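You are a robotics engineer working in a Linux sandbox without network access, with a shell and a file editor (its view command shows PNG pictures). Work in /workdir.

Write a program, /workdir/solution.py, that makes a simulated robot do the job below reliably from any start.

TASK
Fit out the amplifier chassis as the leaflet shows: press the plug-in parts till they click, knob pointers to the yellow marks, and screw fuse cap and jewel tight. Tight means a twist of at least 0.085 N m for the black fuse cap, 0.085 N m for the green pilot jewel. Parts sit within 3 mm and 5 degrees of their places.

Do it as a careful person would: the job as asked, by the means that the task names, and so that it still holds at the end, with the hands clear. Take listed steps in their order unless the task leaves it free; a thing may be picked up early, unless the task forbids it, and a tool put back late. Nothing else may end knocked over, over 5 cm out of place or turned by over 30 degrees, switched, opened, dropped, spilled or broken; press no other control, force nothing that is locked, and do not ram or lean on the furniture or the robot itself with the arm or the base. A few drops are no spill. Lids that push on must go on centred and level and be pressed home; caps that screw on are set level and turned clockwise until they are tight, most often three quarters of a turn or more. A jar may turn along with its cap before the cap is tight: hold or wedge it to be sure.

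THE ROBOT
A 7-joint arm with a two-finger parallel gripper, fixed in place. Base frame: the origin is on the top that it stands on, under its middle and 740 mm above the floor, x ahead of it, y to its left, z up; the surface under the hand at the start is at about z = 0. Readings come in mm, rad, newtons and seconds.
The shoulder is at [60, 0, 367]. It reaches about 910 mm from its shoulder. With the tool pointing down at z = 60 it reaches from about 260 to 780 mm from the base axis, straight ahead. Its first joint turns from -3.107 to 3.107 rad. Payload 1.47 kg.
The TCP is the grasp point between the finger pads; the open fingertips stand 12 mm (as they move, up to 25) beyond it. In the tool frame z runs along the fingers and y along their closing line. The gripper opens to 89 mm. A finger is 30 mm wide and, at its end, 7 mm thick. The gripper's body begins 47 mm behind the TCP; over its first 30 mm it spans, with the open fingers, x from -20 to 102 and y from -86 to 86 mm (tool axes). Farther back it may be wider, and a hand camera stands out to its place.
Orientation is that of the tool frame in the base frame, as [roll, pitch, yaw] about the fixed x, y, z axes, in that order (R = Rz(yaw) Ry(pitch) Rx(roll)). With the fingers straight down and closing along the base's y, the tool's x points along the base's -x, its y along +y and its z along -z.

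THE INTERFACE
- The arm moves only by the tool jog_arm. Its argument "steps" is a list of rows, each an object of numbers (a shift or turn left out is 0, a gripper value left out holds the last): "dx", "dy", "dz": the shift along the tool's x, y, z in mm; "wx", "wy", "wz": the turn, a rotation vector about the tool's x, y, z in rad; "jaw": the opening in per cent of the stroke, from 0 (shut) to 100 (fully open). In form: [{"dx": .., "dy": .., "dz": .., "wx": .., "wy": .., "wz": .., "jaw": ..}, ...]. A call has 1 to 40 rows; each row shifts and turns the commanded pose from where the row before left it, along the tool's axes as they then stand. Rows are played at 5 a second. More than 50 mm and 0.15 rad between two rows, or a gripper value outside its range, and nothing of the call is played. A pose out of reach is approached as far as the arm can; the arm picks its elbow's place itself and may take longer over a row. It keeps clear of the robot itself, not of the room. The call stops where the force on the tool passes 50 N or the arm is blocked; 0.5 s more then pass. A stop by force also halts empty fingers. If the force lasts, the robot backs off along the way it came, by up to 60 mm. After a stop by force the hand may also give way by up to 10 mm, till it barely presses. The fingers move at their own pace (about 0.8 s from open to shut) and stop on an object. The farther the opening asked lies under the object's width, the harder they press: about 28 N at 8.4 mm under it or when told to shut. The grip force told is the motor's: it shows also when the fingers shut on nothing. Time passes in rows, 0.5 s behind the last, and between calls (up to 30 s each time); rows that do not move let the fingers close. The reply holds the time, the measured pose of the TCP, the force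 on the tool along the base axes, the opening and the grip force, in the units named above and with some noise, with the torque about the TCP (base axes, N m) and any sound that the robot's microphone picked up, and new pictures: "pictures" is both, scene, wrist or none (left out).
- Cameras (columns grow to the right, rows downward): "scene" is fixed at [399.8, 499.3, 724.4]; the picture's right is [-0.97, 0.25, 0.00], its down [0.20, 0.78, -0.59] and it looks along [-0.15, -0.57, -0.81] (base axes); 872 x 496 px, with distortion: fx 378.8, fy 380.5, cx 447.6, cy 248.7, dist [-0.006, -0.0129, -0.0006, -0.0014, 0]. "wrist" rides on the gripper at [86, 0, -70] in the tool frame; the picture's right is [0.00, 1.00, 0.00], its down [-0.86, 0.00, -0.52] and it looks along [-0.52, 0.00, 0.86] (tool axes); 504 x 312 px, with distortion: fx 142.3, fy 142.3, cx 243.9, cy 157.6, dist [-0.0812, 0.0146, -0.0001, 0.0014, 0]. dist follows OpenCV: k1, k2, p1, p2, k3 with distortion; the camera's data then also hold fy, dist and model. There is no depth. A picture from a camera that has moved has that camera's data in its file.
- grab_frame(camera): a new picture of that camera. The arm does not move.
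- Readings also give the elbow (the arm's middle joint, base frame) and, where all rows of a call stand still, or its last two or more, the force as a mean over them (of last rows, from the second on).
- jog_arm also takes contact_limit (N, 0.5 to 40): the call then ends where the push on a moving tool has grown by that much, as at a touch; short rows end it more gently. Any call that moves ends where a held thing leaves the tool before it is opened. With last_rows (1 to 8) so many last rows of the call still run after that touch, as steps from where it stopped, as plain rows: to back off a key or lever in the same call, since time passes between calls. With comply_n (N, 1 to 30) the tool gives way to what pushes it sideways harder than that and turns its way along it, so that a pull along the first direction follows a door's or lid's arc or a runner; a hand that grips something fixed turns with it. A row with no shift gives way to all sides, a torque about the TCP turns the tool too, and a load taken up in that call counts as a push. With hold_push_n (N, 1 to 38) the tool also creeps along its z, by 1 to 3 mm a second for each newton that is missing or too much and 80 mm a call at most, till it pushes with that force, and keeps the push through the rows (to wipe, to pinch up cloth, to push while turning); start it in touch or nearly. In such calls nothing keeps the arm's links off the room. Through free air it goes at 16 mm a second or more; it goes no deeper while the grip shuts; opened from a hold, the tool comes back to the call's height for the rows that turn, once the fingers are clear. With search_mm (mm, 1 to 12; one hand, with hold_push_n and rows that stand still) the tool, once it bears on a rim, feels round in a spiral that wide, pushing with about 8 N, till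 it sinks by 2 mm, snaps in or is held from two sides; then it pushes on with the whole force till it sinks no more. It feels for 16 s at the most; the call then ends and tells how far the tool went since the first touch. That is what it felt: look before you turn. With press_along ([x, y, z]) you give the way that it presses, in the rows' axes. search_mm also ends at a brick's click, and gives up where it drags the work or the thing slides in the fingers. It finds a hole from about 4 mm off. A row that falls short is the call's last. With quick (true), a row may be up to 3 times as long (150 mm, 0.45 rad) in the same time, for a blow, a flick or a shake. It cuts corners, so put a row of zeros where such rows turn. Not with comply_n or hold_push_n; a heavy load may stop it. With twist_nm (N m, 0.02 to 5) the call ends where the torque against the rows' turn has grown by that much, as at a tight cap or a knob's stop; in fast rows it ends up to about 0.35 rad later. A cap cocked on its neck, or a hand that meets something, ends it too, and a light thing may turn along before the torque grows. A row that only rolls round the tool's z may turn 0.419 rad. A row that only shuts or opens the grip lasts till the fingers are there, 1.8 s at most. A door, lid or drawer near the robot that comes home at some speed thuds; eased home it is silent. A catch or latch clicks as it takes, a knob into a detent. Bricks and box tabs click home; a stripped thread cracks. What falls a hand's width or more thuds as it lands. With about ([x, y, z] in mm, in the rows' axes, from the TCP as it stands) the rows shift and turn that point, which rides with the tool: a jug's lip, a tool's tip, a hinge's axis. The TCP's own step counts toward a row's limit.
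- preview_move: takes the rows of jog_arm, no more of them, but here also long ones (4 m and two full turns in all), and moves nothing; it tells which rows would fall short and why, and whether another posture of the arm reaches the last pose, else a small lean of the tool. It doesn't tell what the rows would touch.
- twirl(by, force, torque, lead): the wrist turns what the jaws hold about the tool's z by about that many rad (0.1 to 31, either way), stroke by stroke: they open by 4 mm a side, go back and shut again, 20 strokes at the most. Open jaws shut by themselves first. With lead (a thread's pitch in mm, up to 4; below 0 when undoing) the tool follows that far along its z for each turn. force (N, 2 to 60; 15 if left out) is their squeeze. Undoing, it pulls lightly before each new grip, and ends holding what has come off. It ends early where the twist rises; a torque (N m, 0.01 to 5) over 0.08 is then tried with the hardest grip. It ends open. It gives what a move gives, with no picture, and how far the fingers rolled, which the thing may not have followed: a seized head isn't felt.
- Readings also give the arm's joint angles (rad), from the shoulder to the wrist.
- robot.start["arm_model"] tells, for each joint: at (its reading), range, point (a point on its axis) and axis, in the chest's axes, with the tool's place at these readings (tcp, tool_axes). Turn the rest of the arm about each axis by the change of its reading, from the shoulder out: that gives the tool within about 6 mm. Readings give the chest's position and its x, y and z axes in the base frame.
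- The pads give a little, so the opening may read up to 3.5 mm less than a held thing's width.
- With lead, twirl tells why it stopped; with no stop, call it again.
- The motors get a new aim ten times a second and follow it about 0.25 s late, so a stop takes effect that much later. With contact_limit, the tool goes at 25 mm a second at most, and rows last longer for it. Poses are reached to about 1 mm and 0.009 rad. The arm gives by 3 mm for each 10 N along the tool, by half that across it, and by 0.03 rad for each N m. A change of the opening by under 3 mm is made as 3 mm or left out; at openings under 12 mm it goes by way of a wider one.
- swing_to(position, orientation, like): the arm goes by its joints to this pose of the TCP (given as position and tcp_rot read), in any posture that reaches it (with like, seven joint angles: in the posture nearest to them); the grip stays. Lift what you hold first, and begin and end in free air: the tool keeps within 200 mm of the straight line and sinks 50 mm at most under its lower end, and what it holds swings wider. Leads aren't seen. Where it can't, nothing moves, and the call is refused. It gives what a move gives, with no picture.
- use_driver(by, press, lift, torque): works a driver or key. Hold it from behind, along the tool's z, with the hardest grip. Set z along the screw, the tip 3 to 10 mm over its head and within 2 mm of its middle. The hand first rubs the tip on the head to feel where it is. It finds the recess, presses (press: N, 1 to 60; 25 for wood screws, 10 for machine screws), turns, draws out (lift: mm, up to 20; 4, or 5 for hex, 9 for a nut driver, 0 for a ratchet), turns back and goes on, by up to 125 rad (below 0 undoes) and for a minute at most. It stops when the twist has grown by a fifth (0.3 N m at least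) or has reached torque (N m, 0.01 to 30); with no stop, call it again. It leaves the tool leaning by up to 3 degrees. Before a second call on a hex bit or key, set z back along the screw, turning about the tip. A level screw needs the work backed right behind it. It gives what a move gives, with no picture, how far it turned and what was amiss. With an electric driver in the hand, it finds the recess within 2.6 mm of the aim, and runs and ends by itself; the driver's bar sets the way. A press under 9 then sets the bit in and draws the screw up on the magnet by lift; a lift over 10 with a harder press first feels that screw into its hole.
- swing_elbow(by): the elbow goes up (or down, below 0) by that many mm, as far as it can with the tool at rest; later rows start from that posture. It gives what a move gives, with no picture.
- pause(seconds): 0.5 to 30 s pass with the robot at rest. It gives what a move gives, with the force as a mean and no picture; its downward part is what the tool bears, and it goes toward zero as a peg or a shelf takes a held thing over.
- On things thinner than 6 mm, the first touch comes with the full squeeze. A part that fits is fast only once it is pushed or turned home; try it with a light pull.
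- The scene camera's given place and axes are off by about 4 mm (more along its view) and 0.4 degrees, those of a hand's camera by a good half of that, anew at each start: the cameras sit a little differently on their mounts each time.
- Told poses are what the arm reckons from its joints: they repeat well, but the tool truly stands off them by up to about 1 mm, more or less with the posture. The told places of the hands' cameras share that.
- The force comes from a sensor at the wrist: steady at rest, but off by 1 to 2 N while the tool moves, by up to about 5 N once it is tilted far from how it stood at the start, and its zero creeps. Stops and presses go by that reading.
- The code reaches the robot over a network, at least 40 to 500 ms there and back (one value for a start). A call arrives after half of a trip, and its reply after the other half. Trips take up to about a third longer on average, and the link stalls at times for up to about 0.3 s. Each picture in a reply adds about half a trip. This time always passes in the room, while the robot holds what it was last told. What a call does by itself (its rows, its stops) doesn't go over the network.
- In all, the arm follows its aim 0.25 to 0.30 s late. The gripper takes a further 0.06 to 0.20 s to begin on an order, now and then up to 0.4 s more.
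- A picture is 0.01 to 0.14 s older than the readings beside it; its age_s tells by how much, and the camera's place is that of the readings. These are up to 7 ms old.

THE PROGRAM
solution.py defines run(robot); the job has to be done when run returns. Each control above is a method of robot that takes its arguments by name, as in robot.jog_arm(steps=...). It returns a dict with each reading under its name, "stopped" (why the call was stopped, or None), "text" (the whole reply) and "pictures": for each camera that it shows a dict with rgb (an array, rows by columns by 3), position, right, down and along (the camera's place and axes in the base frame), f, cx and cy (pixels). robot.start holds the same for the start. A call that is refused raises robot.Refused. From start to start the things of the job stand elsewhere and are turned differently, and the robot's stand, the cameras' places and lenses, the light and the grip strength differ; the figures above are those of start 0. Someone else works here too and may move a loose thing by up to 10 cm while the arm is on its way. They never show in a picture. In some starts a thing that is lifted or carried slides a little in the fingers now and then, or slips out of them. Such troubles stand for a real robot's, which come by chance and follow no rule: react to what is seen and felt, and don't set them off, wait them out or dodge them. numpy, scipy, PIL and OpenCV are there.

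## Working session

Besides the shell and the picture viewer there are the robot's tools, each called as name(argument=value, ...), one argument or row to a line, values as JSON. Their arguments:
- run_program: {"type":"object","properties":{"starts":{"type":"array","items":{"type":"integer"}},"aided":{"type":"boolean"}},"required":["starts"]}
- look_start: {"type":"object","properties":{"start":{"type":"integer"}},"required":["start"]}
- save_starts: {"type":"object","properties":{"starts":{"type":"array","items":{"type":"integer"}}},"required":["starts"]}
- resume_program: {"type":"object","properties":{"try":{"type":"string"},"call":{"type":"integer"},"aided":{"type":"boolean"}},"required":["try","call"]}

Start 0 reads:
clock: 0.0
position: [450.1, -108.1, 368.0]
tcp_rot: [3.141, 0.0, -3.141]
contact_force: [-0.1, 0.0, 0.0]
ft_torque: [0.0, -0.02, 0.0]
opening: 88.7
grasp_force: 0.0
joint angles: [-1.761, -0.822, 1.112, 2.119, 0.719, 1.494, 2.255]
elbow: [144.0, 186.0, 583.1]
chest position: [0.1, -0.1, 366.9]
chest axes: [[1.0, 0.0, 0.0], [0.0, 1.0, 0.0], [0.0, 0.0, 1.0]]
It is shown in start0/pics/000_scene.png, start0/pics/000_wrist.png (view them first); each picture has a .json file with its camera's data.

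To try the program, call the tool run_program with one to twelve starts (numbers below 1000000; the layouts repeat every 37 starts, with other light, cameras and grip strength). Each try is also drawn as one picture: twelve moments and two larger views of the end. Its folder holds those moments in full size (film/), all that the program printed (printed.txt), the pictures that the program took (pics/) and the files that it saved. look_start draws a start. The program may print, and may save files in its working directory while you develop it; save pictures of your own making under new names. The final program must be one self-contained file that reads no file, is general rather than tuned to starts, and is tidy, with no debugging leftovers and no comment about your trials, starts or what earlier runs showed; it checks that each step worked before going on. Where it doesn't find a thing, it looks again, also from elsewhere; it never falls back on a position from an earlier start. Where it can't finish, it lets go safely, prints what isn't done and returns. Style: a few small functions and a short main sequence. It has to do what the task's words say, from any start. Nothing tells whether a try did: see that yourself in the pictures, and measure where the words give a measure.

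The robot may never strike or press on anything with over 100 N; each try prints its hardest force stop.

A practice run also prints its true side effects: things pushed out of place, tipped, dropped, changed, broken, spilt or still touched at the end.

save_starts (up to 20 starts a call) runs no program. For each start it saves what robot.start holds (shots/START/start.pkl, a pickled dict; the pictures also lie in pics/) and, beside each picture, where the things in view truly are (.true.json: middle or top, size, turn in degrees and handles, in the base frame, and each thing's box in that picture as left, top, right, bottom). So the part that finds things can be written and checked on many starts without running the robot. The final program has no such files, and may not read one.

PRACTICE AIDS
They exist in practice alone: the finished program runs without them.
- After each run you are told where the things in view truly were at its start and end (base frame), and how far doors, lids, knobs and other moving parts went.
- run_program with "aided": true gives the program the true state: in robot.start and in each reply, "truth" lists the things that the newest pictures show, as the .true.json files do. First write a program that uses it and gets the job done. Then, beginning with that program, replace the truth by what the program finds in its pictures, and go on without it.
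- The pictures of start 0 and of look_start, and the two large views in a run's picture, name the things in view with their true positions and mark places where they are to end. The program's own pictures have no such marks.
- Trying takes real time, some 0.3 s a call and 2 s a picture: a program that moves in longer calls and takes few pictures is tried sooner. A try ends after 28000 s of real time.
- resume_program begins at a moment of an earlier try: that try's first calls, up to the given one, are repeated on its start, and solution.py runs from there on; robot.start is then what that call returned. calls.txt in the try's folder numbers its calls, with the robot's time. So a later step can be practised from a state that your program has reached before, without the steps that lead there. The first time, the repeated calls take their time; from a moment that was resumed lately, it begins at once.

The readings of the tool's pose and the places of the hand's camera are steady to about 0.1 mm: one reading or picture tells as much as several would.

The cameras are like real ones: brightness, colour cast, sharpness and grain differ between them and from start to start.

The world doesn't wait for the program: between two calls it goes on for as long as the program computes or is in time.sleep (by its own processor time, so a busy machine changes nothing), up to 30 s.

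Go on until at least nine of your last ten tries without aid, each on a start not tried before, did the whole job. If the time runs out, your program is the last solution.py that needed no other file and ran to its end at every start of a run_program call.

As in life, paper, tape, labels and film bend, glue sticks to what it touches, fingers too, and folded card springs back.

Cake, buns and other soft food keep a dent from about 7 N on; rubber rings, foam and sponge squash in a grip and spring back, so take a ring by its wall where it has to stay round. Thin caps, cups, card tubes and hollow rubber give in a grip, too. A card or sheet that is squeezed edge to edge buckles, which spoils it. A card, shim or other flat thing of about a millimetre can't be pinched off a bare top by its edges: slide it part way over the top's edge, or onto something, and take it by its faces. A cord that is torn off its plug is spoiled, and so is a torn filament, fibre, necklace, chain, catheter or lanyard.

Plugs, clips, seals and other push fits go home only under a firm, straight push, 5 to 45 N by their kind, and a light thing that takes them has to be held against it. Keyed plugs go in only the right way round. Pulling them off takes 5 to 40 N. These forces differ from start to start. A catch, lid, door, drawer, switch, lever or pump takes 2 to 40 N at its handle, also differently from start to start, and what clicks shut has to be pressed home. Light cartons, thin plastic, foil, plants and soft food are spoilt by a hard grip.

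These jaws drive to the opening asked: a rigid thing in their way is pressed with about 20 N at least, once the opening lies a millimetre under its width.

```bash
cd /workdir; ls -laR . | head -50; cat start0/pics/*.json; nproc; free -g; python3 -c "import cv2, numpy, scipy; print(cv2.__version__, numpy.__version__, scipy.__version__)"; pip list 2>/dev/null
```

```text
.:
total 16
drwxr-xr-x  4 agent agent 4096 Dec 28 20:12 .
drwxr-xr-x 22 root  root  4096 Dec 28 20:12 ..
drwxr-xr-x  2 agent agent 4096 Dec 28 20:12 pics
drwxr-xr-x  3 agent agent 4096 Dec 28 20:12 start0

./pics:
total 8
drwxr-xr-x 2 agent agent 4096 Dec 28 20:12 .
drwxr-xr-x 4 agent agent 4096 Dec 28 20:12 ..

./start0:
total 12
drwxr-xr-x 3 agent agent 4096 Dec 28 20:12 .
drwxr-xr-x 4 agent agent 4096 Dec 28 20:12 ..
drwxr-xr-x 2 agent agent 4096 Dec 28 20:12 pics

./start0/pics:
total 944
drwxr-xr-x 2 agent agent   4096 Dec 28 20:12 .
drwxr-xr-x 3 agent agent   4096 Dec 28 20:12 ..
-rw-r--r-- 1 agent agent    273 Jan  1  1970 000_scene.json
-rw-r--r-- 1 agent agent 720402 Jan  1  1970 000_scene.png
-rw-r--r-- 1 agent agent    270 Jan  1  1970 000_wrist.json
-rw-r--r-- 1 agent agent 227095 Jan  1  1970 000_wrist.png
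{"position": [399.8, 499.3, 724.4], "right": [-0.9677, 0.2522, 0.0], "down": [0.2042, 0.7838, -0.5865], "along": [-0.1479, -0.5675, -0.81], "f": 378.8, "cx": 447.6, "cy": 248.7, "fy": 380.5, "dist": [-0.006, -0.0129, -0.0006, -0.0014, 0], "model": "radial", "age_s": 0.059}{"position": [364.2, -107.2, 438.1], "right": [0.0003, 1.0, 0.0002], "down": [0.856, -0.0004, 0.5169], "along": [0.5169, 0.0001, -0.856], "f": 142.3, "cx": 243.9, "cy": 157.6, "fy": 142.3, "dist": [-0.0812, 0.0146, -0.0001, 0.0014, 0], "model": "radial", "age_s": 0.036}2
               total        used        free      shared  buff/cache   available
Mem:               3           0           3           0           0           3
Swap:              0           0           0
4.12.0 2.3.5 1.16.1
```

View /workdir/start0/pics/000_scene.png

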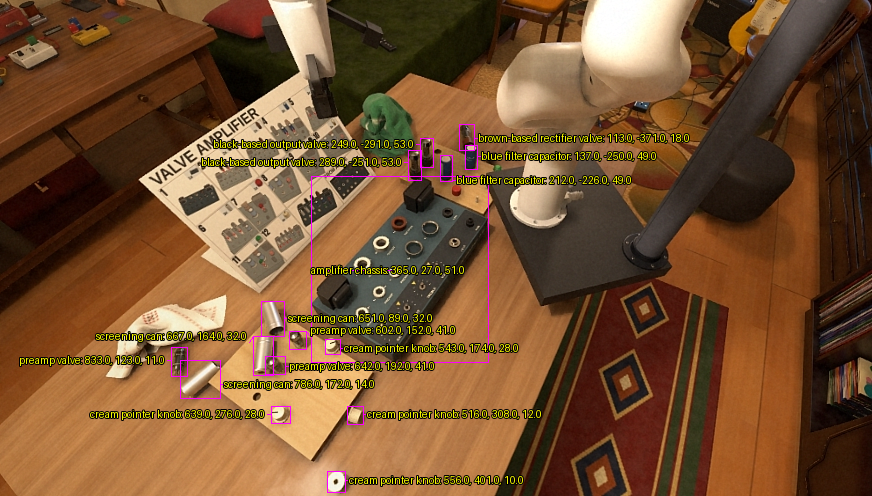

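View /workdir/start0/pics/000_wrist.png

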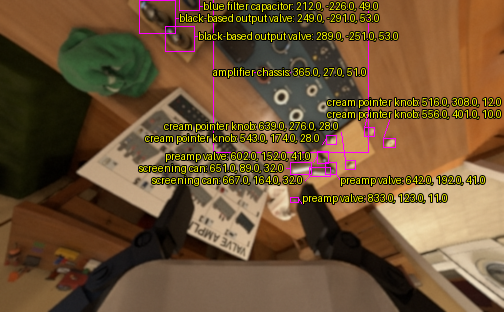

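save_starts(
  starts=[0,1,2,3,4,5,6,7,8,9,10,11,12,13,14,15,16,17,18,19],
)

```text
shots/0: start.pkl, pics/000_scene.true.json, pics/000_wrist.true.json
shots/1: start.pkl, pics/000_scene.true.json, pics/000_wrist.true.json
shots/2: start.pkl, pics/000_scene.true.json, pics/000_wrist.true.json
shots/3: start.pkl, pics/000_scene.true.json, pics/000_wrist.true.json
shots/4: start.pkl, pics/000_scene.true.json, pics/000_wrist.true.json
shots/5: start.pkl, pics/000_scene.true.json, pics/000_wrist.true.json
shots/6: start.pkl, pics/000_scene.true.json, pics/000_wrist.true.json
shots/7: start.pkl, pics/000_scene.true.json, pics/000_wrist.true.json
shots/8: start.pkl, pics/000_scene.true.json, pics/000_wrist.true.json
shots/9: start.pkl, pics/000_scene.true.json, pics/000_wrist.true.json
shots/10: start.pkl, pics/000_scene.true.json, pics/000_wrist.true.json
shots/11: start.pkl, pics/000_scene.true.json, pics/000_wrist.true.json
shots/12: start.pkl, pics/000_scene.true.json, pics/000_wrist.true.json
shots/13: start.pkl, pics/000_scene.true.json, pics/000_wrist.true.json
shots/14: start.pkl, pics/000_scene.true.json, pics/000_wrist.true.json
shots/15: start.pkl, pics/000_scene.true.json, pics/000_wrist.true.json
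shots/16: start.pkl, pics/000_scene.true.json, pics/000_wrist.true.json
shots/17: start.pkl, pics/000_scene.true.json, pics/000_wrist.true.json
shots/18: start.pkl, pics/000_scene.true.json, pics/000_wrist.true.json
shots/19: start.pkl, pics/000_scene.true.json, pics/000_wrist.true.json
```

look_start(
  start=1,
)

```text
clock: 0.0
position: [440.8, 71.3, 300.4]
tcp_rot: [3.14, -0.002, 3.141]
contact_force: [0.0, -0.1, 0.0]
ft_torque: [0.01, 0.0, 0.0]
opening: 88.9
grasp_force: 0.1
joint angles: [1.468, -0.642, -1.124, 2.337, -0.618, 1.192, -2.449]
elbow: [91.0, -161.1, 615.0]
chest position: [0.2, -0.1, 366.9]
chest axes: [[1.0, -0.0004, 0.0], [0.0004, 1.0, 0.0], [0.0, 0.0, 1.0]]
pictures: runs/002_start1/pics/000_scene.png, runs/002_start1/pics/000_wrist.png
```

View /workdir/runs/002_start1/pics/000_scene.png

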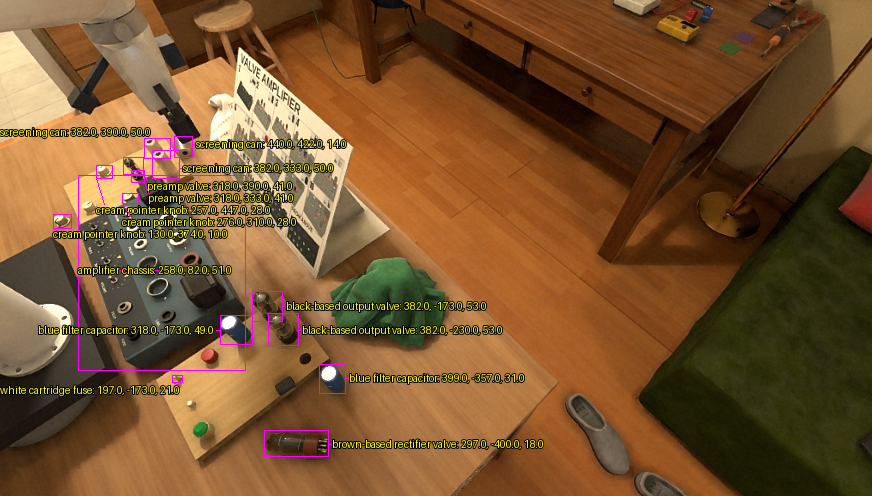

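View /workdir/shots/0/pics/000_scene.png

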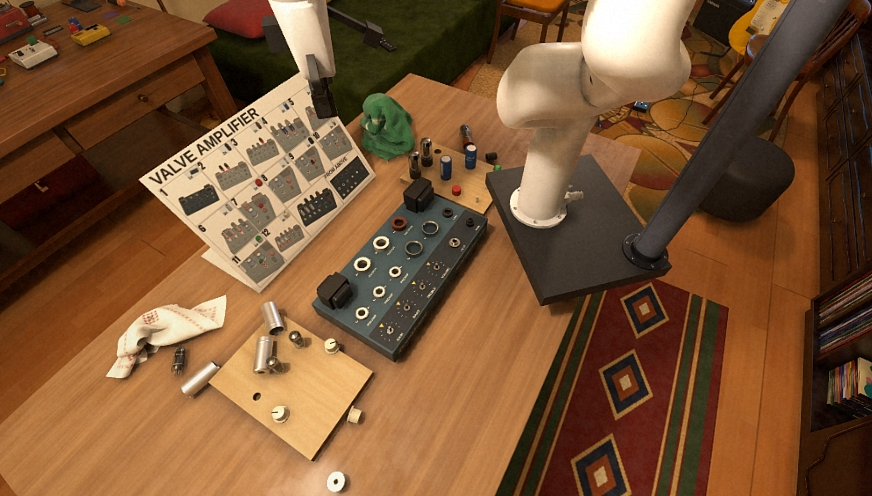

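save_starts(
  starts=[20,21,22,23,24,25,26,27,28,29,30,31,32,33,34,35,36],
)

```text
shots/20: start.pkl, pics/000_scene.true.json, pics/000_wrist.true.json
shots/21: start.pkl, pics/000_scene.true.json, pics/000_wrist.true.json
shots/22: start.pkl, pics/000_scene.true.json, pics/000_wrist.true.json
shots/23: start.pkl, pics/000_scene.true.json, pics/000_wrist.true.json
shots/24: start.pkl, pics/000_scene.true.json, pics/000_wrist.true.json
shots/25: start.pkl, pics/000_scene.true.json, pics/000_wrist.true.json
shots/26: start.pkl, pics/000_scene.true.json, pics/000_wrist.true.json
shots/27: start.pkl, pics/000_scene.true.json, pics/000_wrist.true.json
shots/28: start.pkl, pics/000_scene.true.json, pics/000_wrist.true.json
shots/29: start.pkl, pics/000_scene.true.json, pics/000_wrist.true.json
shots/30: start.pkl, pics/000_scene.true.json, pics/000_wrist.true.json
shots/31: start.pkl, pics/000_scene.true.json, pics/000_wrist.true.json
shots/32: start.pkl, pics/000_scene.true.json, pics/000_wrist.true.json
shots/33: start.pkl, pics/000_scene.true.json, pics/000_wrist.true.json
shots/34: start.pkl, pics/000_scene.true.json, pics/000_wrist.true.json
shots/35: start.pkl, pics/000_scene.true.json, pics/000_wrist.true.json
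shots/36: start.pkl, pics/000_scene.true.json, pics/000_wrist.true.json
```

```bash
cd /workdir; cat > tools_dump.py <<'E'
import json,sys,numpy as np
for s in map(int,sys.argv[1:]):
    th={}
    for c in ('scene','wrist'):
        for t in json.load(open(f'shots/{s}/pics/000_{c}.true.json'))['things']:
            th[(t['name'],tuple(t['centre']))]=t
    ch=[t for t in th.values() if t['name']=='amplifier chassis'][0]
    a=np.radians(ch['yaw']);R=np.array([[np.cos(a),np.sin(a)],[-np.sin(a),np.cos(a)]])
    print('== start',s,ch['centre'],ch['yaw'],ch['size'], json.load(open(f'shots/{s}/pics/000_scene.json'))['position'])
    for k in sorted(th):
        t=th[k]
        if t is ch: continue
        l=R@(np.array(t['centre'][:2])-ch['centre'][:2])
        print('  ',t['name'][:22].ljust(22),t['centre'],'loc',l.round(),'yaw',(t['yaw']-ch['yaw']+180)%360-180,'tilt',t['tilt'],t['size'],{k:v for k,v in t.items() if k not in('name','centre','size','yaw','tilt','foot_top_z','box')} or '')
E
python3 tools_dump.py 1 2 3 4 5
```

```text
== start 1 [258.0, 82.0, 51.0] -93.0 [380.0, 200.0, 102.0] [400.5, -649.4, 743.4]
   black-based output val [382.0, -230.0, 53.0] loc [305. 140.] yaw 3.0 tilt 0 [32.0, 32.0, 93.0] 
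   black-based output val [382.0, -173.0, 53.0] loc [248. 137.] yaw 3.0 tilt 0 [32.0, 32.0, 93.0] 
   blue filter capacitor  [318.0, -173.0, 49.0] loc [252.  73.] yaw 3.0 tilt 0 [30.0, 30.0, 62.0] 
   blue filter capacitor  [399.0, -357.0, 31.0] loc [431. 164.] yaw 3.0 tilt 0 [30.0, 30.0, 62.0] 
   brown-based rectifier  [297.0, -400.0, 18.0] loc [479.  64.] yaw -20.0 tilt 86 [38.0, 38.0, 99.0] 
   cream pointer knob     [130.0, 374.0, 10.0] loc [-285. -143.] yaw -133.0 tilt 0 [28.0, 28.0, 19.0] 
   cream pointer knob     [257.0, 447.0, 28.0] loc [-364.  -20.] yaw 38.0 tilt 0 [28.0, 28.0, 19.0] 
   cream pointer knob     [276.0, 310.0, 28.0] loc [-229.    6.] yaw 11.0 tilt 0 [28.0, 28.0, 19.0] 
   preamp valve           [318.0, 333.0, 41.0] loc [-254.   47.] yaw 3.0 tilt 0 [21.0, 21.0, 59.0] 
   preamp valve           [318.0, 390.0, 41.0] loc [-311.   44.] yaw 3.0 tilt 0 [21.0, 21.0, 59.0] 
   preamp valve           [464.0, 467.0, 10.0] loc [-395.  186.] yaw 150.0 tilt 90 [21.0, 21.0, 59.0] 
   screening can          [382.0, 333.0, 50.0] loc [-257.  111.] yaw 3.0 tilt 0 [29.0, 29.0, 64.0] 
   screening can          [382.0, 390.0, 50.0] loc [-314.  108.] yaw 3.0 tilt 0 [29.0, 29.0, 64.0] 
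   screening can          [440.0, 422.0, 14.0] loc [-349.  164.] yaw -100.0 tilt 90 [29.0, 29.0, 64.0] 
   white cartridge fuse   [197.0, -173.0, 21.0] loc [258. -48.] yaw 3.0 tilt 0 [6.0, 6.0, 32.0] 
== start 2 [318.0, -64.0, 51.0] -135.0 [380.0, 200.0, 102.0] [399.5, -499.4, 724.4]
   black-based output val [178.0, -362.0, 53.0] loc [310. 112.] yaw 0.0 tilt 0 [32.0, 32.0, 93.0] 
   black-based output val [218.0, -322.0, 53.0] loc [253. 112.] yaw 0.0 tilt 0 [32.0, 32.0, 93.0] 
   blue filter capacitor  [95.0, -461.0, 31.0] loc [438. 123.] yaw 152.0 tilt 0 [30.0, 30.0, 62.0] 
   blue filter capacitor  [189.0, -261.0, 49.0] loc [231.  48.] yaw -171.0 tilt 0 [30.0, 30.0, 62.0] 
   brown-based rectifier  [-5.0, -405.0, 18.0] loc [470.  13.] yaw 111.0 tilt 86 [38.0, 38.0, 99.0] 
   cream pointer knob     [399.0, 206.0, 10.0] loc [-248. -134.] yaw 110.0 tilt 0 [28.0, 28.0, 19.0] 
   cream pointer knob     [488.0, 124.0, 28.0] loc [-253.  -13.] yaw -20.0 tilt 0 [28.0, 28.0, 19.0] 
   cream pointer knob     [499.0, 231.0, 28.0] loc [-337.  -81.] yaw 106.0 tilt 0 [28.0, 28.0, 19.0] 
   cream pointer knob     [569.0, 205.0, 28.0] loc [-368.  -13.] yaw 35.0 tilt 0 [28.0, 28.0, 19.0] 
   preamp valve           [496.0, 52.0, 11.0] loc [-208.   44.] yaw -92.0 tilt 90 [21.0, 21.0, 59.0] 
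   preamp valve           [571.0, 122.0, 41.0] loc [-310.   47.] yaw 0.0 tilt 0 [21.0, 21.0, 59.0] 
   preamp valve           [755.0, 109.0, 11.0] loc [-431.  187.] yaw 41.0 tilt 90 [21.0, 21.0, 59.0] 
   screening can          [553.0, 5.0, 28.0] loc [-215.  117.] yaw -16.0 tilt 122 [29.0, 29.0, 64.0] 
   screening can          [614.0, 103.0, 32.0] loc [-327.   91.] yaw -131.0 tilt 90 [29.0, 29.0, 64.0] 
   screening can          [657.0, 144.0, 32.0] loc [-387.   93.] yaw -117.0 tilt 89 [29.0, 29.0, 64.0] 
== start 3 [346.0, -110.0, 51.0] -133.0 [380.0, 200.0, 102.0] [399.8, -649.1, 583.6]
   black-based output val [178.0, -362.0, 53.0] loc [299.  49.] yaw -2.0 tilt 0 [32.0, 32.0, 93.0] 
   black-based output val [218.0, -322.0, 53.0] loc [242.  51.] yaw -2.0 tilt 0 [32.0, 32.0, 93.0] 
   blue filter capacitor  [78.0, -451.0, 31.0] loc [432.  37.] yaw 76.0 tilt 0 [30.0, 30.0, 62.0] 
   blue filter capacitor  [174.0, -263.0, 49.0] loc [229. -21.] yaw 36.0 tilt 0 [30.0, 30.0, 62.0] 
   brown-based rectifier  [138.0, -402.0, 56.0] loc [355.  47.] yaw -2.0 tilt 0 [38.0, 38.0, 99.0] 
   cream pointer knob     [488.0, 124.0, 28.0] loc [-268.  -56.] yaw -22.0 tilt 0 [28.0, 28.0, 19.0] 
   cream pointer knob     [530.0, 309.0, 10.0] loc [-432. -151.] yaw -130.0 tilt 0 [28.0, 28.0, 19.0] 
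   cream pointer knob     [569.0, 205.0, 28.0] loc [-382.  -52.] yaw 33.0 tilt 0 [28.0, 28.0, 19.0] 
   preamp valve           [531.0, 81.0, 41.0] loc [-266.    5.] yaw -2.0 tilt 0 [21.0, 21.0, 59.0] 
   preamp valve           [571.0, 122.0, 41.0] loc [-323.    6.] yaw -2.0 tilt 0 [21.0, 21.0, 59.0] 
   preamp valve           [612.0, 162.0, 41.0] loc [-380.    9.] yaw -2.0 tilt 0 [21.0, 21.0, 59.0] 
   screening can          [576.0, 36.0, 50.0] loc [-264.   69.] yaw -2.0 tilt 0 [29.0, 29.0, 64.0] 
   screening can          [601.0, 88.0, 32.0] loc [-319.   51.] yaw 139.0 tilt 90 [29.0, 29.0, 64.0] 
   screening can          [675.0, 174.0, 14.0] loc [-432.   47.] yaw -162.0 tilt 90 [29.0, 29.0, 64.0] 
   white cartridge fuse   [88.0, -191.0, 21.0] loc [ 235. -133.] yaw -2.0 tilt 0 [6.0, 6.0, 32.0] 
== start 4 [270.0, 280.0, 51.0] -90.0 [380.0, 200.0, 102.0] [219.9, 649.4, 724.4]
   black-based output val [382.0, -30.0, 53.0] loc [310. 112.] yaw 0.0 tilt 0 [32.0, 32.0, 93.0] 
   black-based output val [413.0, 104.0, 16.0] loc [176. 143.] yaw 12.0 tilt 90 [32.0, 32.0, 93.0] 
   blue filter capacitor  [325.0, 39.0, 49.0] loc [241.  55.] yaw 118.0 tilt 0 [30.0, 30.0, 62.0] 
   blue filter capacitor  [384.0, -170.0, 31.0] loc [450. 114.] yaw 0.0 tilt 0 [30.0, 30.0, 62.0] 
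   brown-based rectifier  [382.0, -87.0, 56.0] loc [367. 112.] yaw 0.0 tilt 0 [38.0, 38.0, 99.0] 
   cream pointer knob     [142.0, 645.0, 10.0] loc [-365. -128.] yaw -31.0 tilt 0 [28.0, 28.0, 19.0] 
   cream pointer knob     [225.0, 508.0, 28.0] loc [-228.  -45.] yaw -71.0 tilt 0 [28.0, 28.0, 19.0] 
   cream pointer knob     [257.0, 647.0, 28.0] loc [-367.  -13.] yaw 35.0 tilt 0 [28.0, 28.0, 19.0] 
   preamp valve           [318.0, 533.0, 41.0] loc [-253.   48.] yaw 0.0 tilt 0 [21.0, 21.0, 59.0] 
   preamp valve           [331.0, 487.0, 11.0] loc [-207.   61.] yaw 74.0 tilt 90 [21.0, 21.0, 59.0] 
   preamp valve           [431.0, 585.0, 11.0] loc [-305.  161.] yaw -180.0 tilt 90 [21.0, 21.0, 59.0] 
   screening can          [382.0, 533.0, 50.0] loc [-253.  112.] yaw 0.0 tilt 0 [29.0, 29.0, 64.0] 
   screening can          [382.0, 590.0, 50.0] loc [-310.  112.] yaw 0.0 tilt 0 [29.0, 29.0, 64.0] 
   screening can          [431.0, 717.0, 14.0] loc [-437.  161.] yaw 101.0 tilt 90 [29.0, 29.0, 64.0] 
   white cartridge fuse   [197.0, 27.0, 21.0] loc [253. -73.] yaw 0.0 tilt 0 [6.0, 6.0, 32.0] 
== start 5 [270.0, 180.0, 51.0] -90.0 [380.0, 200.0, 102.0] [400.2, 499.7, 564.2]
   black-based output val [382.0, -130.0, 53.0] loc [310. 112.] yaw 0.0 tilt 0 [32.0, 32.0, 93.0] 
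   black-based output val [413.0, 1.0, 16.0] loc [179. 143.] yaw 23.0 tilt 90 [32.0, 32.0, 93.0] 
   blue filter capacitor  [251.0, -200.0, 49.0] loc [380. -19.] yaw 151.0 tilt 0 [30.0, 30.0, 62.0] 
   blue filter capacitor  [332.0, -125.0, 49.0] loc [305.  62.] yaw -127.0 tilt 0 [30.0, 30.0, 62.0] 
   brown-based rectifier  [398.0, -243.0, 18.0] loc [423. 128.] yaw -31.0 tilt 86 [38.0, 38.0, 99.0] 
   cream pointer knob     [115.0, 550.0, 12.0] loc [-370. -155.] yaw 80.0 tilt 99 [28.0, 28.0, 19.0] 
   cream pointer knob     [244.0, 422.0, 28.0] loc [-242.  -26.] yaw -166.0 tilt 0 [28.0, 28.0, 19.0] 
   cream pointer knob     [257.0, 547.0, 28.0] loc [-367.  -13.] yaw 35.0 tilt 0 [28.0, 28.0, 19.0] 
   preamp valve           [318.0, 490.0, 41.0] loc [-310.   48.] yaw 0.0 tilt 0 [21.0, 21.0, 59.0] 
   preamp valve           [348.0, 390.0, 11.0] loc [-210.   78.] yaw 78.0 tilt 90 [21.0, 21.0, 59.0] 
   preamp valve           [454.0, 506.0, 11.0] loc [-326.  184.] yaw -57.0 tilt 90 [21.0, 21.0, 59.0] 
   screening can          [382.0, 490.0, 50.0] loc [-310.  112.] yaw 0.0 tilt 0 [29.0, 29.0, 64.0] 
   screening can          [403.0, 408.0, 32.0] loc [-228.  133.] yaw 163.0 tilt 90 [29.0, 29.0, 64.0] 
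   screening can          [449.0, 610.0, 14.0] loc [-430.  179.] yaw 131.0 tilt 90 [29.0, 29.0, 64.0] 
   white cartridge fuse   [197.0, -73.0, 21.0] loc [253. -73.] yaw 0.0 tilt 0 [6.0, 6.0, 32.0] 
```

```bash
cd /workdir; cat > tools_sheet.py <<'E'
import sys,cv2,numpy as np
def sheet(files,out,cols=2,scale=1.0,label=True):
    ims=[cv2.imread(f) if isinstance(f,str) else f for f in files]
    ims=[cv2.resize(i,None,fx=scale,fy=scale,interpolation=cv2.INTER_CUBIC if scale>1 else cv2.INTER_AREA) for i in ims]
    h=max(i.shape[0] for i in ims);w=max(i.shape[1] for i in ims)
    rows=(len(ims)+cols-1)//cols
    S=np.zeros((rows*h,cols*w,3),np.uint8)
    for k,i in enumerate(ims):
        r,c=divmod(k,cols);S[r*h:r*h+i.shape[0],c*w:c*w+i.shape[1]]=i
        if label and isinstance(files[k],str): cv2.putText(S,files[k][-32:],(c*w+3,r*h+14),0,0.45,(0,255,255),1)
    cv2.imwrite(out,S)
if __name__=='__main__':
    sheet(sys.argv[4:],sys.argv[1],int(sys.argv[2]),float(sys.argv[3]))
E
mkdir -p v; python3 tools_sheet.py v/a.png 2 1 shots/{2,3,4,5,6,7}/pics/000_scene.png
python3 - <<'E'
import json,pickle
for s in range(37):
    th={}
    for c in ('scene','wrist'):
        for t in json.load(open(f'shots/{s}/pics/000_{c}.true.json'))['things']:
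            th[(t['name'],tuple(t['centre']))]=t
    ch=[t for t in th.values() if t['name']=='amplifier chassis'][0]
    d=pickle.load(open(f'shots/{s}/start.pkl','rb'))
    w=d['pictures']['wrist'];c=d['pictures']['scene']
    print(s,ch['centre'],ch['yaw'],'cam',c['position'],c['f'],c['rgb'].shape[:2],'w',w['f'],w['rgb'].shape[:2],d['position'],d['arm_model']['point'][0],d['chest position'],len(th))
E
```

```text
0 [365.0, 27.0, 51.0] -136.0 cam [399.8 499.3 724.4] 378.8 (496, 872) w 142.3 (312, 504) [450.1, -108.1, 368.0] [60.0, 0.0, 0.0] [0.1, -0.1, 366.9] 16
1 [258.0, 82.0, 51.0] -93.0 cam [ 400.5 -649.4  743.4] 411.5 (496, 872) w 142.3 (312, 504) [440.8, 71.3, 300.4] [60.0, 0.0, 0.0] [0.2, -0.1, 366.9] 16
2 [318.0, -64.0, 51.0] -135.0 cam [ 399.5 -499.4  724.4] 371.6 (496, 872) w 142.3 (312, 504) [451.3, 103.0, 279.5] [60.0, 0.0, 0.0] [0.1, -0.1, 366.9] 16
3 [346.0, -110.0, 51.0] -133.0 cam [ 399.8 -649.1  583.6] 381.0 (496, 872) w 142.3 (312, 504) [456.5, -81.5, 361.7] [60.0, 0.0, 0.0] [-0.0, 0.1, 366.9] 16
4 [270.0, 280.0, 51.0] -90.0 cam [219.9 649.4 724.4] 338.5 (496, 872) w 142.3 (312, 504) [401.5, 71.1, 367.7] [60.0, 0.0, 0.0] [0.0, -0.2, 366.8] 16
5 [270.0, 180.0, 51.0] -90.0 cam [400.2 499.7 564.2] 350.5 (496, 872) w 142.3 (312, 504) [303.3, 375.6, 295.8] [60.0, 0.0, 0.0] [0.1, 0.0, 367.1] 16
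6 [312.0, 175.0, 51.0] -87.0 cam [ 50.5 499.8 743.3] 424.8 (496, 872) w 142.3 (312, 504) [412.8, 338.8, 369.0] [60.0, 0.0, 0.0] [-0.2, 0.2, 367.1] 16
7 [270.0, 280.0, 51.0] -90.0 cam [399.5 649.7 724.3] 388.5 (496, 872) w 142.3 (312, 504) [-1.0, 498.8, 309.1] [60.0, 0.0, 0.0] [0.2, 0.0, 367.0] 16
8 [292.0, 72.0, 51.0] -95.0 cam [ 220.6 -499.4  743.4] 391.3 (496, 872) w 142.3 (312, 504) [354.7, 392.5, 355.7] [60.0, 0.0, 0.0] [-0.1, -0.1, 367.0] 16
9 [270.0, 180.0, 51.0] -90.0 cam [ 50.5 499.5 724.4] 351.8 (496, 872) w 142.3 (312, 504) [462.7, 13.9, 305.4] [60.0, 0.0, 0.0] [0.1, -0.0, 366.9] 16
10 [245.0, 175.0, 51.0] -95.0 cam [ 50.8 500.  724.4] 354.0 (496, 872) w 142.3 (312, 504) [424.0, 324.9, 336.3] [60.0, 0.0, 0.0] [0.1, -0.0, 367.1] 16
11 [270.0, 230.0, 51.0] -90.0 cam [219.8 649.6 724.3] 351.4 (496, 872) w 142.3 (312, 504) [70.9, 420.4, 281.8] [60.0, 0.0, 0.0] [-0.1, -0.0, 367.0] 16
12 [272.0, 167.0, 51.0] -87.0 cam [ 50.3 499.6 724.3] 331.0 (496, 872) w 142.3 (312, 504) [479.2, 23.8, 340.5] [60.0, 0.0, 0.0] [-0.1, -0.1, 366.9] 16
13 [248.0, 128.0, 51.0] -90.0 cam [399.6 649.5 564.4] 365.4 (496, 872) w 142.3 (312, 504) [203.5, 434.6, 317.3] [60.0, 0.0, 0.0] [0.1, 0.0, 367.0] 16
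14 [354.0, -28.0, 51.0] -135.0 cam [399.7 499.4 724.3] 372.1 (496, 872) w 142.3 (312, 504) [438.0, -150.0, 293.3] [60.0, 0.0, 0.0] [-0.0, 0.2, 367.1] 16
15 [270.0, 180.0, 51.0] -90.0 cam [400.3 649.5 724.3] 335.8 (496, 872) w 142.3 (312, 504) [461.2, -43.4, 302.4] [60.0, 0.0, 0.0] [-0.1, 0.2, 367.1] 16
16 [270.0, 180.0, 51.0] -90.0 cam [220.4 499.6 724.4] 401.4 (496, 872) w 142.3 (312, 504) [437.1, 184.9, 363.9] [60.0, 0.0, 0.0] [0.2, -0.2, 366.9] 16
17 [270.0, 180.0, 51.0] -90.0 cam [219.9 499.6 724.3] 385.1 (496, 872) w 142.3 (312, 504) [395.9, 358.7, 342.5] [60.0, 0.0, 0.0] [-0.1, 0.0, 367.0] 16
18 [259.0, 79.0, 51.0] -93.0 cam [220.2 649.2 724.5] 373.7 (496, 872) w 142.3 (312, 504) [435.6, -165.2, 365.9] [60.0, 0.0, 0.0] [-0.1, 0.0, 367.1] 16
19 [318.0, 68.0, 51.0] -91.0 cam [ 50.8 499.8 743.6] 348.3 (496, 872) w 142.3 (312, 504) [399.9, 280.4, 281.1] [60.0, 0.0, 0.0] [0.1, 0.2, 367.1] 16
20 [323.0, 123.0, 51.0] -87.0 cam [219.9 649.5 724.3] 391.8 (496, 872) w 142.3 (312, 504) [103.6, 410.5, 315.1] [60.0, 0.0, 0.0] [0.2, -0.1, 366.9] 16
21 [276.0, 215.0, 51.0] -88.0 cam [399.9 499.6 724.3] 357.2 (496, 872) w 142.3 (312, 504) [167.2, 453.4, 363.8] [60.0, 0.0, 0.0] [-0.0, -0.0, 367.2] 16
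22 [264.0, 226.0, 51.0] -89.0 cam [399.8 499.8 564.3] 331.0 (496, 872) w 142.3 (312, 504) [461.3, 40.8, 308.1] [60.0, 0.0, 0.0] [0.2, 0.0, 367.0] 16
23 [270.0, 180.0, 51.0] -90.0 cam [ 50.5 499.7 724.4] 392.9 (496, 872) w 142.3 (312, 504) [472.3, 248.4, 304.7] [60.0, 0.0, 0.0] [-0.0, -0.0, 367.1] 16
24 [263.0, 127.0, 51.0] -94.0 cam [399.4 500.1 743.3] 338.8 (496, 872) w 142.3 (312, 504) [106.3, 389.7, 370.8] [60.0, 0.0, 0.0] [0.0, -0.0, 367.2] 16
25 [309.0, 166.0, 51.0] -89.0 cam [ 50.8 500.  743.4] 341.1 (496, 872) w 142.3 (312, 504) [426.1, 128.2, 271.8] [60.0, 0.0, 0.0] [0.0, 0.1, 367.1] 16
26 [270.0, 180.0, 51.0] -90.0 cam [ 50.3 499.5 743.3] 375.3 (496, 872) w 142.3 (312, 504) [462.3, 18.1, 271.1] [60.0, 0.0, 0.0] [0.0, 0.1, 367.0] 16
27 [270.0, 180.0, 51.0] -90.0 cam [ 50.2 499.6 743.2] 331.0 (496, 872) w 142.3 (312, 504) [377.2, 106.5, 372.1] [60.0, 0.0, 0.0] [0.1, 0.2, 367.0] 16
28 [270.0, 230.0, 51.0] -90.0 cam [400.2 499.7 724.3] 358.5 (496, 872) w 142.3 (312, 504) [449.5, 110.1, 295.9] [60.0, 0.0, 0.0] [-0.2, 0.1, 367.0] 16
29 [275.0, 169.0, 51.0] -88.0 cam [399.6 499.7 724.3] 408.1 (496, 872) w 142.3 (312, 504) [76.9, 370.3, 281.0] [60.0, 0.0, 0.0] [0.1, 0.1, 366.9] 16
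30 [318.0, -64.0, 51.0] -135.0 cam [ 400.2 -499.4  564.4] 333.9 (496, 872) w 142.3 (312, 504) [345.6, -307.3, 297.0] [60.0, 0.0, 0.0] [0.0, 0.2, 366.9] 16
31 [255.0, 269.0, 51.0] -93.0 cam [ 50.5 500.  743.2] 356.9 (496, 872) w 142.3 (312, 504) [305.2, 335.2, 341.6] [60.0, 0.0, 0.0] [-0.1, 0.0, 367.1] 16
32 [315.0, 65.0, 51.0] -88.0 cam [ 399.6 -499.3  583.5] 371.3 (496, 872) w 142.3 (312, 504) [450.3, 107.1, 322.3] [60.0, 0.0, 0.0] [0.0, 0.0, 367.0] 16
33 [250.0, 224.0, 51.0] -86.0 cam [220.4 499.9 724.3] 389.5 (496, 872) w 142.3 (312, 504) [405.5, 347.5, 365.7] [60.0, 0.0, 0.0] [0.1, -0.1, 366.9] 16
34 [270.0, 180.0, 51.0] -90.0 cam [400.1 499.6 743.3] 331.0 (496, 872) w 142.3 (312, 504) [386.2, -2.3, 371.9] [60.0, 0.0, 0.0] [-0.0, -0.1, 367.1] 16
35 [237.0, 71.0, 51.0] -86.0 cam [220.5 499.6 564.4] 334.5 (496, 872) w 142.3 (312, 504) [468.4, 256.9, 282.6] [60.0, 0.0, 0.0] [0.1, 0.2, 367.1] 16
36 [307.0, 77.0, 51.0] -95.0 cam [ 399.2 -649.5  724.5] 331.0 (496, 872) w 142.3 (312, 504) [451.3, -102.4, 329.0] [60.0, 0.0, 0.0] [0.1, -0.0, 366.9] 16
```

View /workdir/v/a.png

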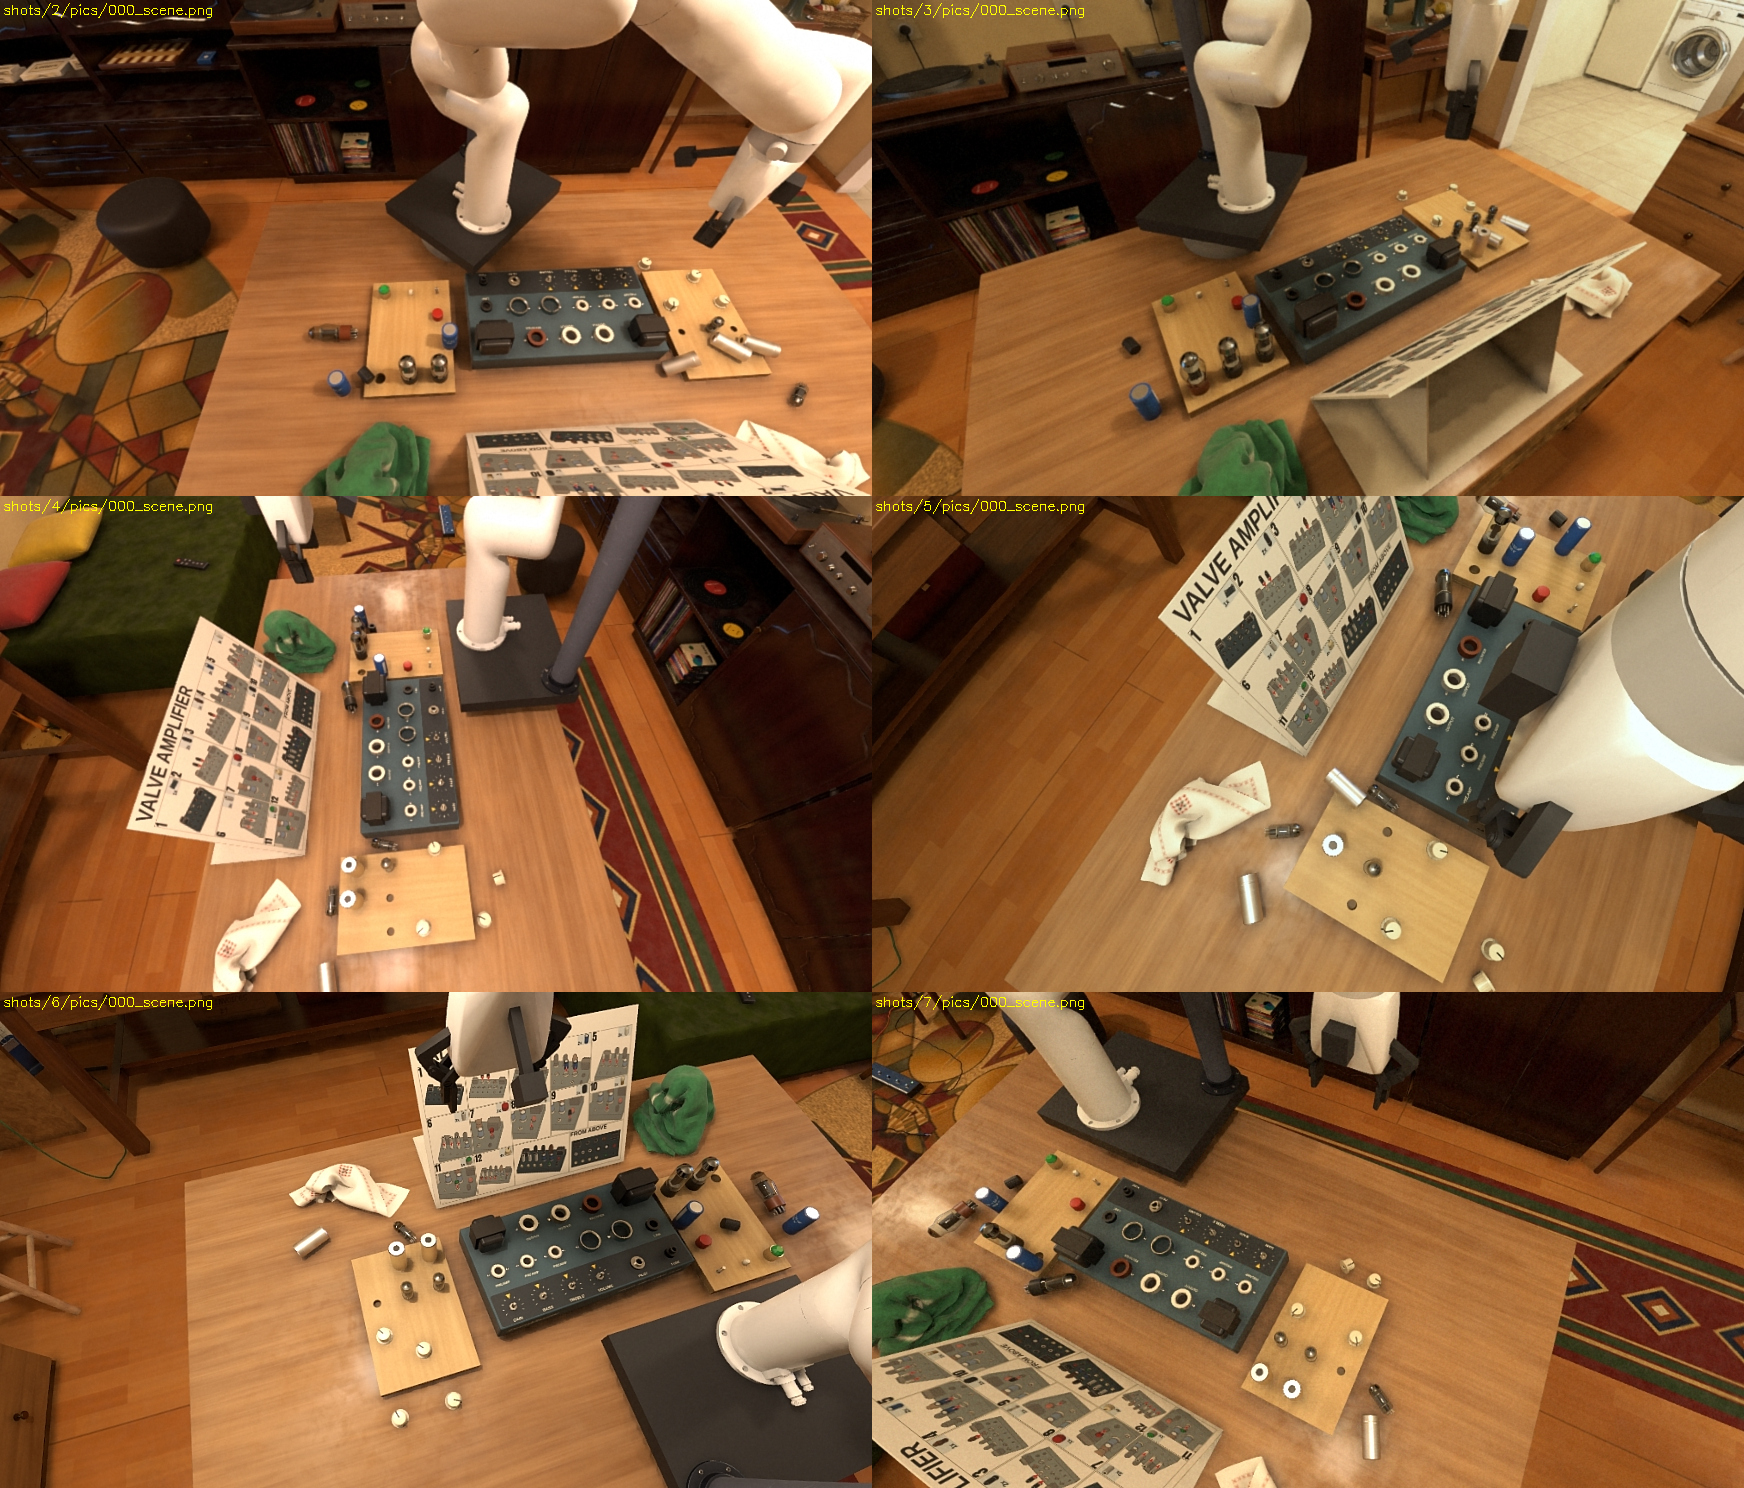

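```bash
cd /workdir; python3 tools_dump.py 6; cat > base0.py <<'E'
import numpy as np, cv2, pickle, os, time
from scipy.spatial.transform import Rotation as Rot
def A(*x): return np.array(x,float)
def unit(v): v=np.asarray(v,float); return v/np.linalg.norm(v)
def pose_of(r): return np.array(r['position'],float), Rot.from_euler('xyz',r['tcp_rot']).as_matrix()
def down(yaw):
    c,s=np.cos(yaw),np.sin(yaw)
    return np.array([[-c,-s,0],[-s,c,0],[0,0,-1.]])
def frame(z,x):
    z=unit(z); x=unit(np.asarray(x,float)-z*np.dot(x,z)); return np.stack([x,np.cross(z,x),z],1)
CAM_P=A(86,0,-70); CAM_R=np.array([[0,1,0],[-.856,0,-.517],[-.517,0,.856]]).T
def cam_pose(pos,target,up):
    z=unit(np.asarray(target,float)-pos); d=-np.asarray(up,float); d=unit(d-z*(d@z)); r=np.cross(d,z)
    R=np.stack([r,d,z],1)@CAM_R.T
    return pos-R@CAM_P,R
class Arm:
    def __init__(s,robot):
        s.robot=robot; s.r=robot.start; s.p,s.R=pose_of(s.r); s.log=[]
    def take(s,r):
        s.r=r; s.p,s.R=pose_of(r); return r
    def rows(s,p,R,step=45,turn=.14):
        d=np.asarray(p,float)-s.p; w=Rot.from_matrix(s.R.T@R).as_rotvec()
        n=int(max(1,np.ceil(np.linalg.norm(d)/step),np.ceil(np.linalg.norm(w)/turn)))
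        out=[];Rc=s.R
        for i in range(n):
            l=Rc.T@d/n
            out.append(dict(dx=l[0],dy=l[1],dz=l[2],wx=w[0]/n,wy=w[1]/n,wz=w[2]/n)); Rc=Rc@Rot.from_rotvec(w/n).as_matrix()
        return [{k:float(v) for k,v in o.items()} for o in out]
    def move(s,p,R=None,jaw=None,step=45,**kw):
        R=s.R if R is None else R
        rows=s.rows(p,R,step)
        if jaw is not None: rows[0]['jaw']=jaw
        r=s.take(s.robot.jog_arm(steps=rows,**kw))
        print('move',np.round(p,1),'->',r['position'],'rot err',np.round(Rot.from_matrix(R.T@s.R).as_rotvec(),3),r['stopped'],'q',r['joint angles'],'F',r['contact_force'],r['clock'])
        return r
    def snap(s,name,cam='wrist'):
        r=s.robot.grab_frame(camera=cam)
        s.log.append((name,r)); pickle.dump(s.log,open('log.pkl','wb'))
        return r
E
cat > exp1.py <<'E'
def run(robot):
    print(os.getcwd(),os.listdir('.'),dir(robot))
    a=Arm(robot)
    print(robot.start['truth'])
    a.move(A(300,175,300),down(0)); r=a.snap('top'); print(r.keys(), r['text'])
    for y in (300,200,100):
        p,R=cam_pose(A(330,y,300),A(540,y,170),A(0,0,1))
        print(p,R)
        a.move(p,R); a.snap('leaf')
E
cat base0.py exp1.py > solution.py
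```

```text
== start 6 [312.0, 175.0, 51.0] -87.0 [380.0, 200.0, 102.0] [50.5, 499.8, 743.3]
   black-based output val [382.0, -130.0, 53.0] loc [308.  54.] yaw -3.0 tilt 0 [32.0, 32.0, 93.0] 
   black-based output val [382.0, -73.0, 53.0] loc [251.  57.] yaw -3.0 tilt 0 [32.0, 32.0, 93.0] 
   blue filter capacitor  [240.0, -281.0, 31.0] loc [452. -96.] yaw -123.0 tilt 0 [30.0, 30.0, 62.0] 
   blue filter capacitor  [308.0, -56.0, 49.0] loc [230. -16.] yaw 54.0 tilt 0 [30.0, 30.0, 62.0] 
   brown-based rectifier  [320.0, -272.0, 18.0] loc [447. -15.] yaw -26.0 tilt 86 [38.0, 38.0, 99.0] 
   cream pointer knob     [125.0, 554.0, 10.0] loc [-388. -167.] yaw 15.0 tilt 0 [28.0, 28.0, 19.0] 
   cream pointer knob     [215.0, 489.0, 28.0] loc [-319.  -80.] yaw 40.0 tilt 0 [28.0, 28.0, 19.0] 
   cream pointer knob     [257.0, 547.0, 28.0] loc [-374.  -35.] yaw 32.0 tilt 0 [28.0, 28.0, 19.0] 
   preamp valve           [318.0, 433.0, 41.0] loc [-257.   19.] yaw -3.0 tilt 0 [21.0, 21.0, 59.0] 
   preamp valve           [318.0, 490.0, 41.0] loc [-314.   22.] yaw -3.0 tilt 0 [21.0, 21.0, 59.0] 
   preamp valve           [449.0, 465.0, 11.0] loc [-282.  152.] yaw 116.0 tilt 90 [21.0, 21.0, 59.0] 
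   screening can          [382.0, 433.0, 50.0] loc [-254.   83.] yaw -3.0 tilt 0 [29.0, 29.0, 64.0] 
   screening can          [382.0, 490.0, 50.0] loc [-311.   86.] yaw -3.0 tilt 0 [29.0, 29.0, 64.0] 
   screening can          [476.0, 641.0, 14.0] loc [-457.  188.] yaw 113.0 tilt 90 [29.0, 29.0, 64.0] 
   white cartridge fuse   [197.0, -73.0, 21.0] loc [ 242. -128.] yaw -3.0 tilt 0 [6.0, 6.0, 32.0] 
```

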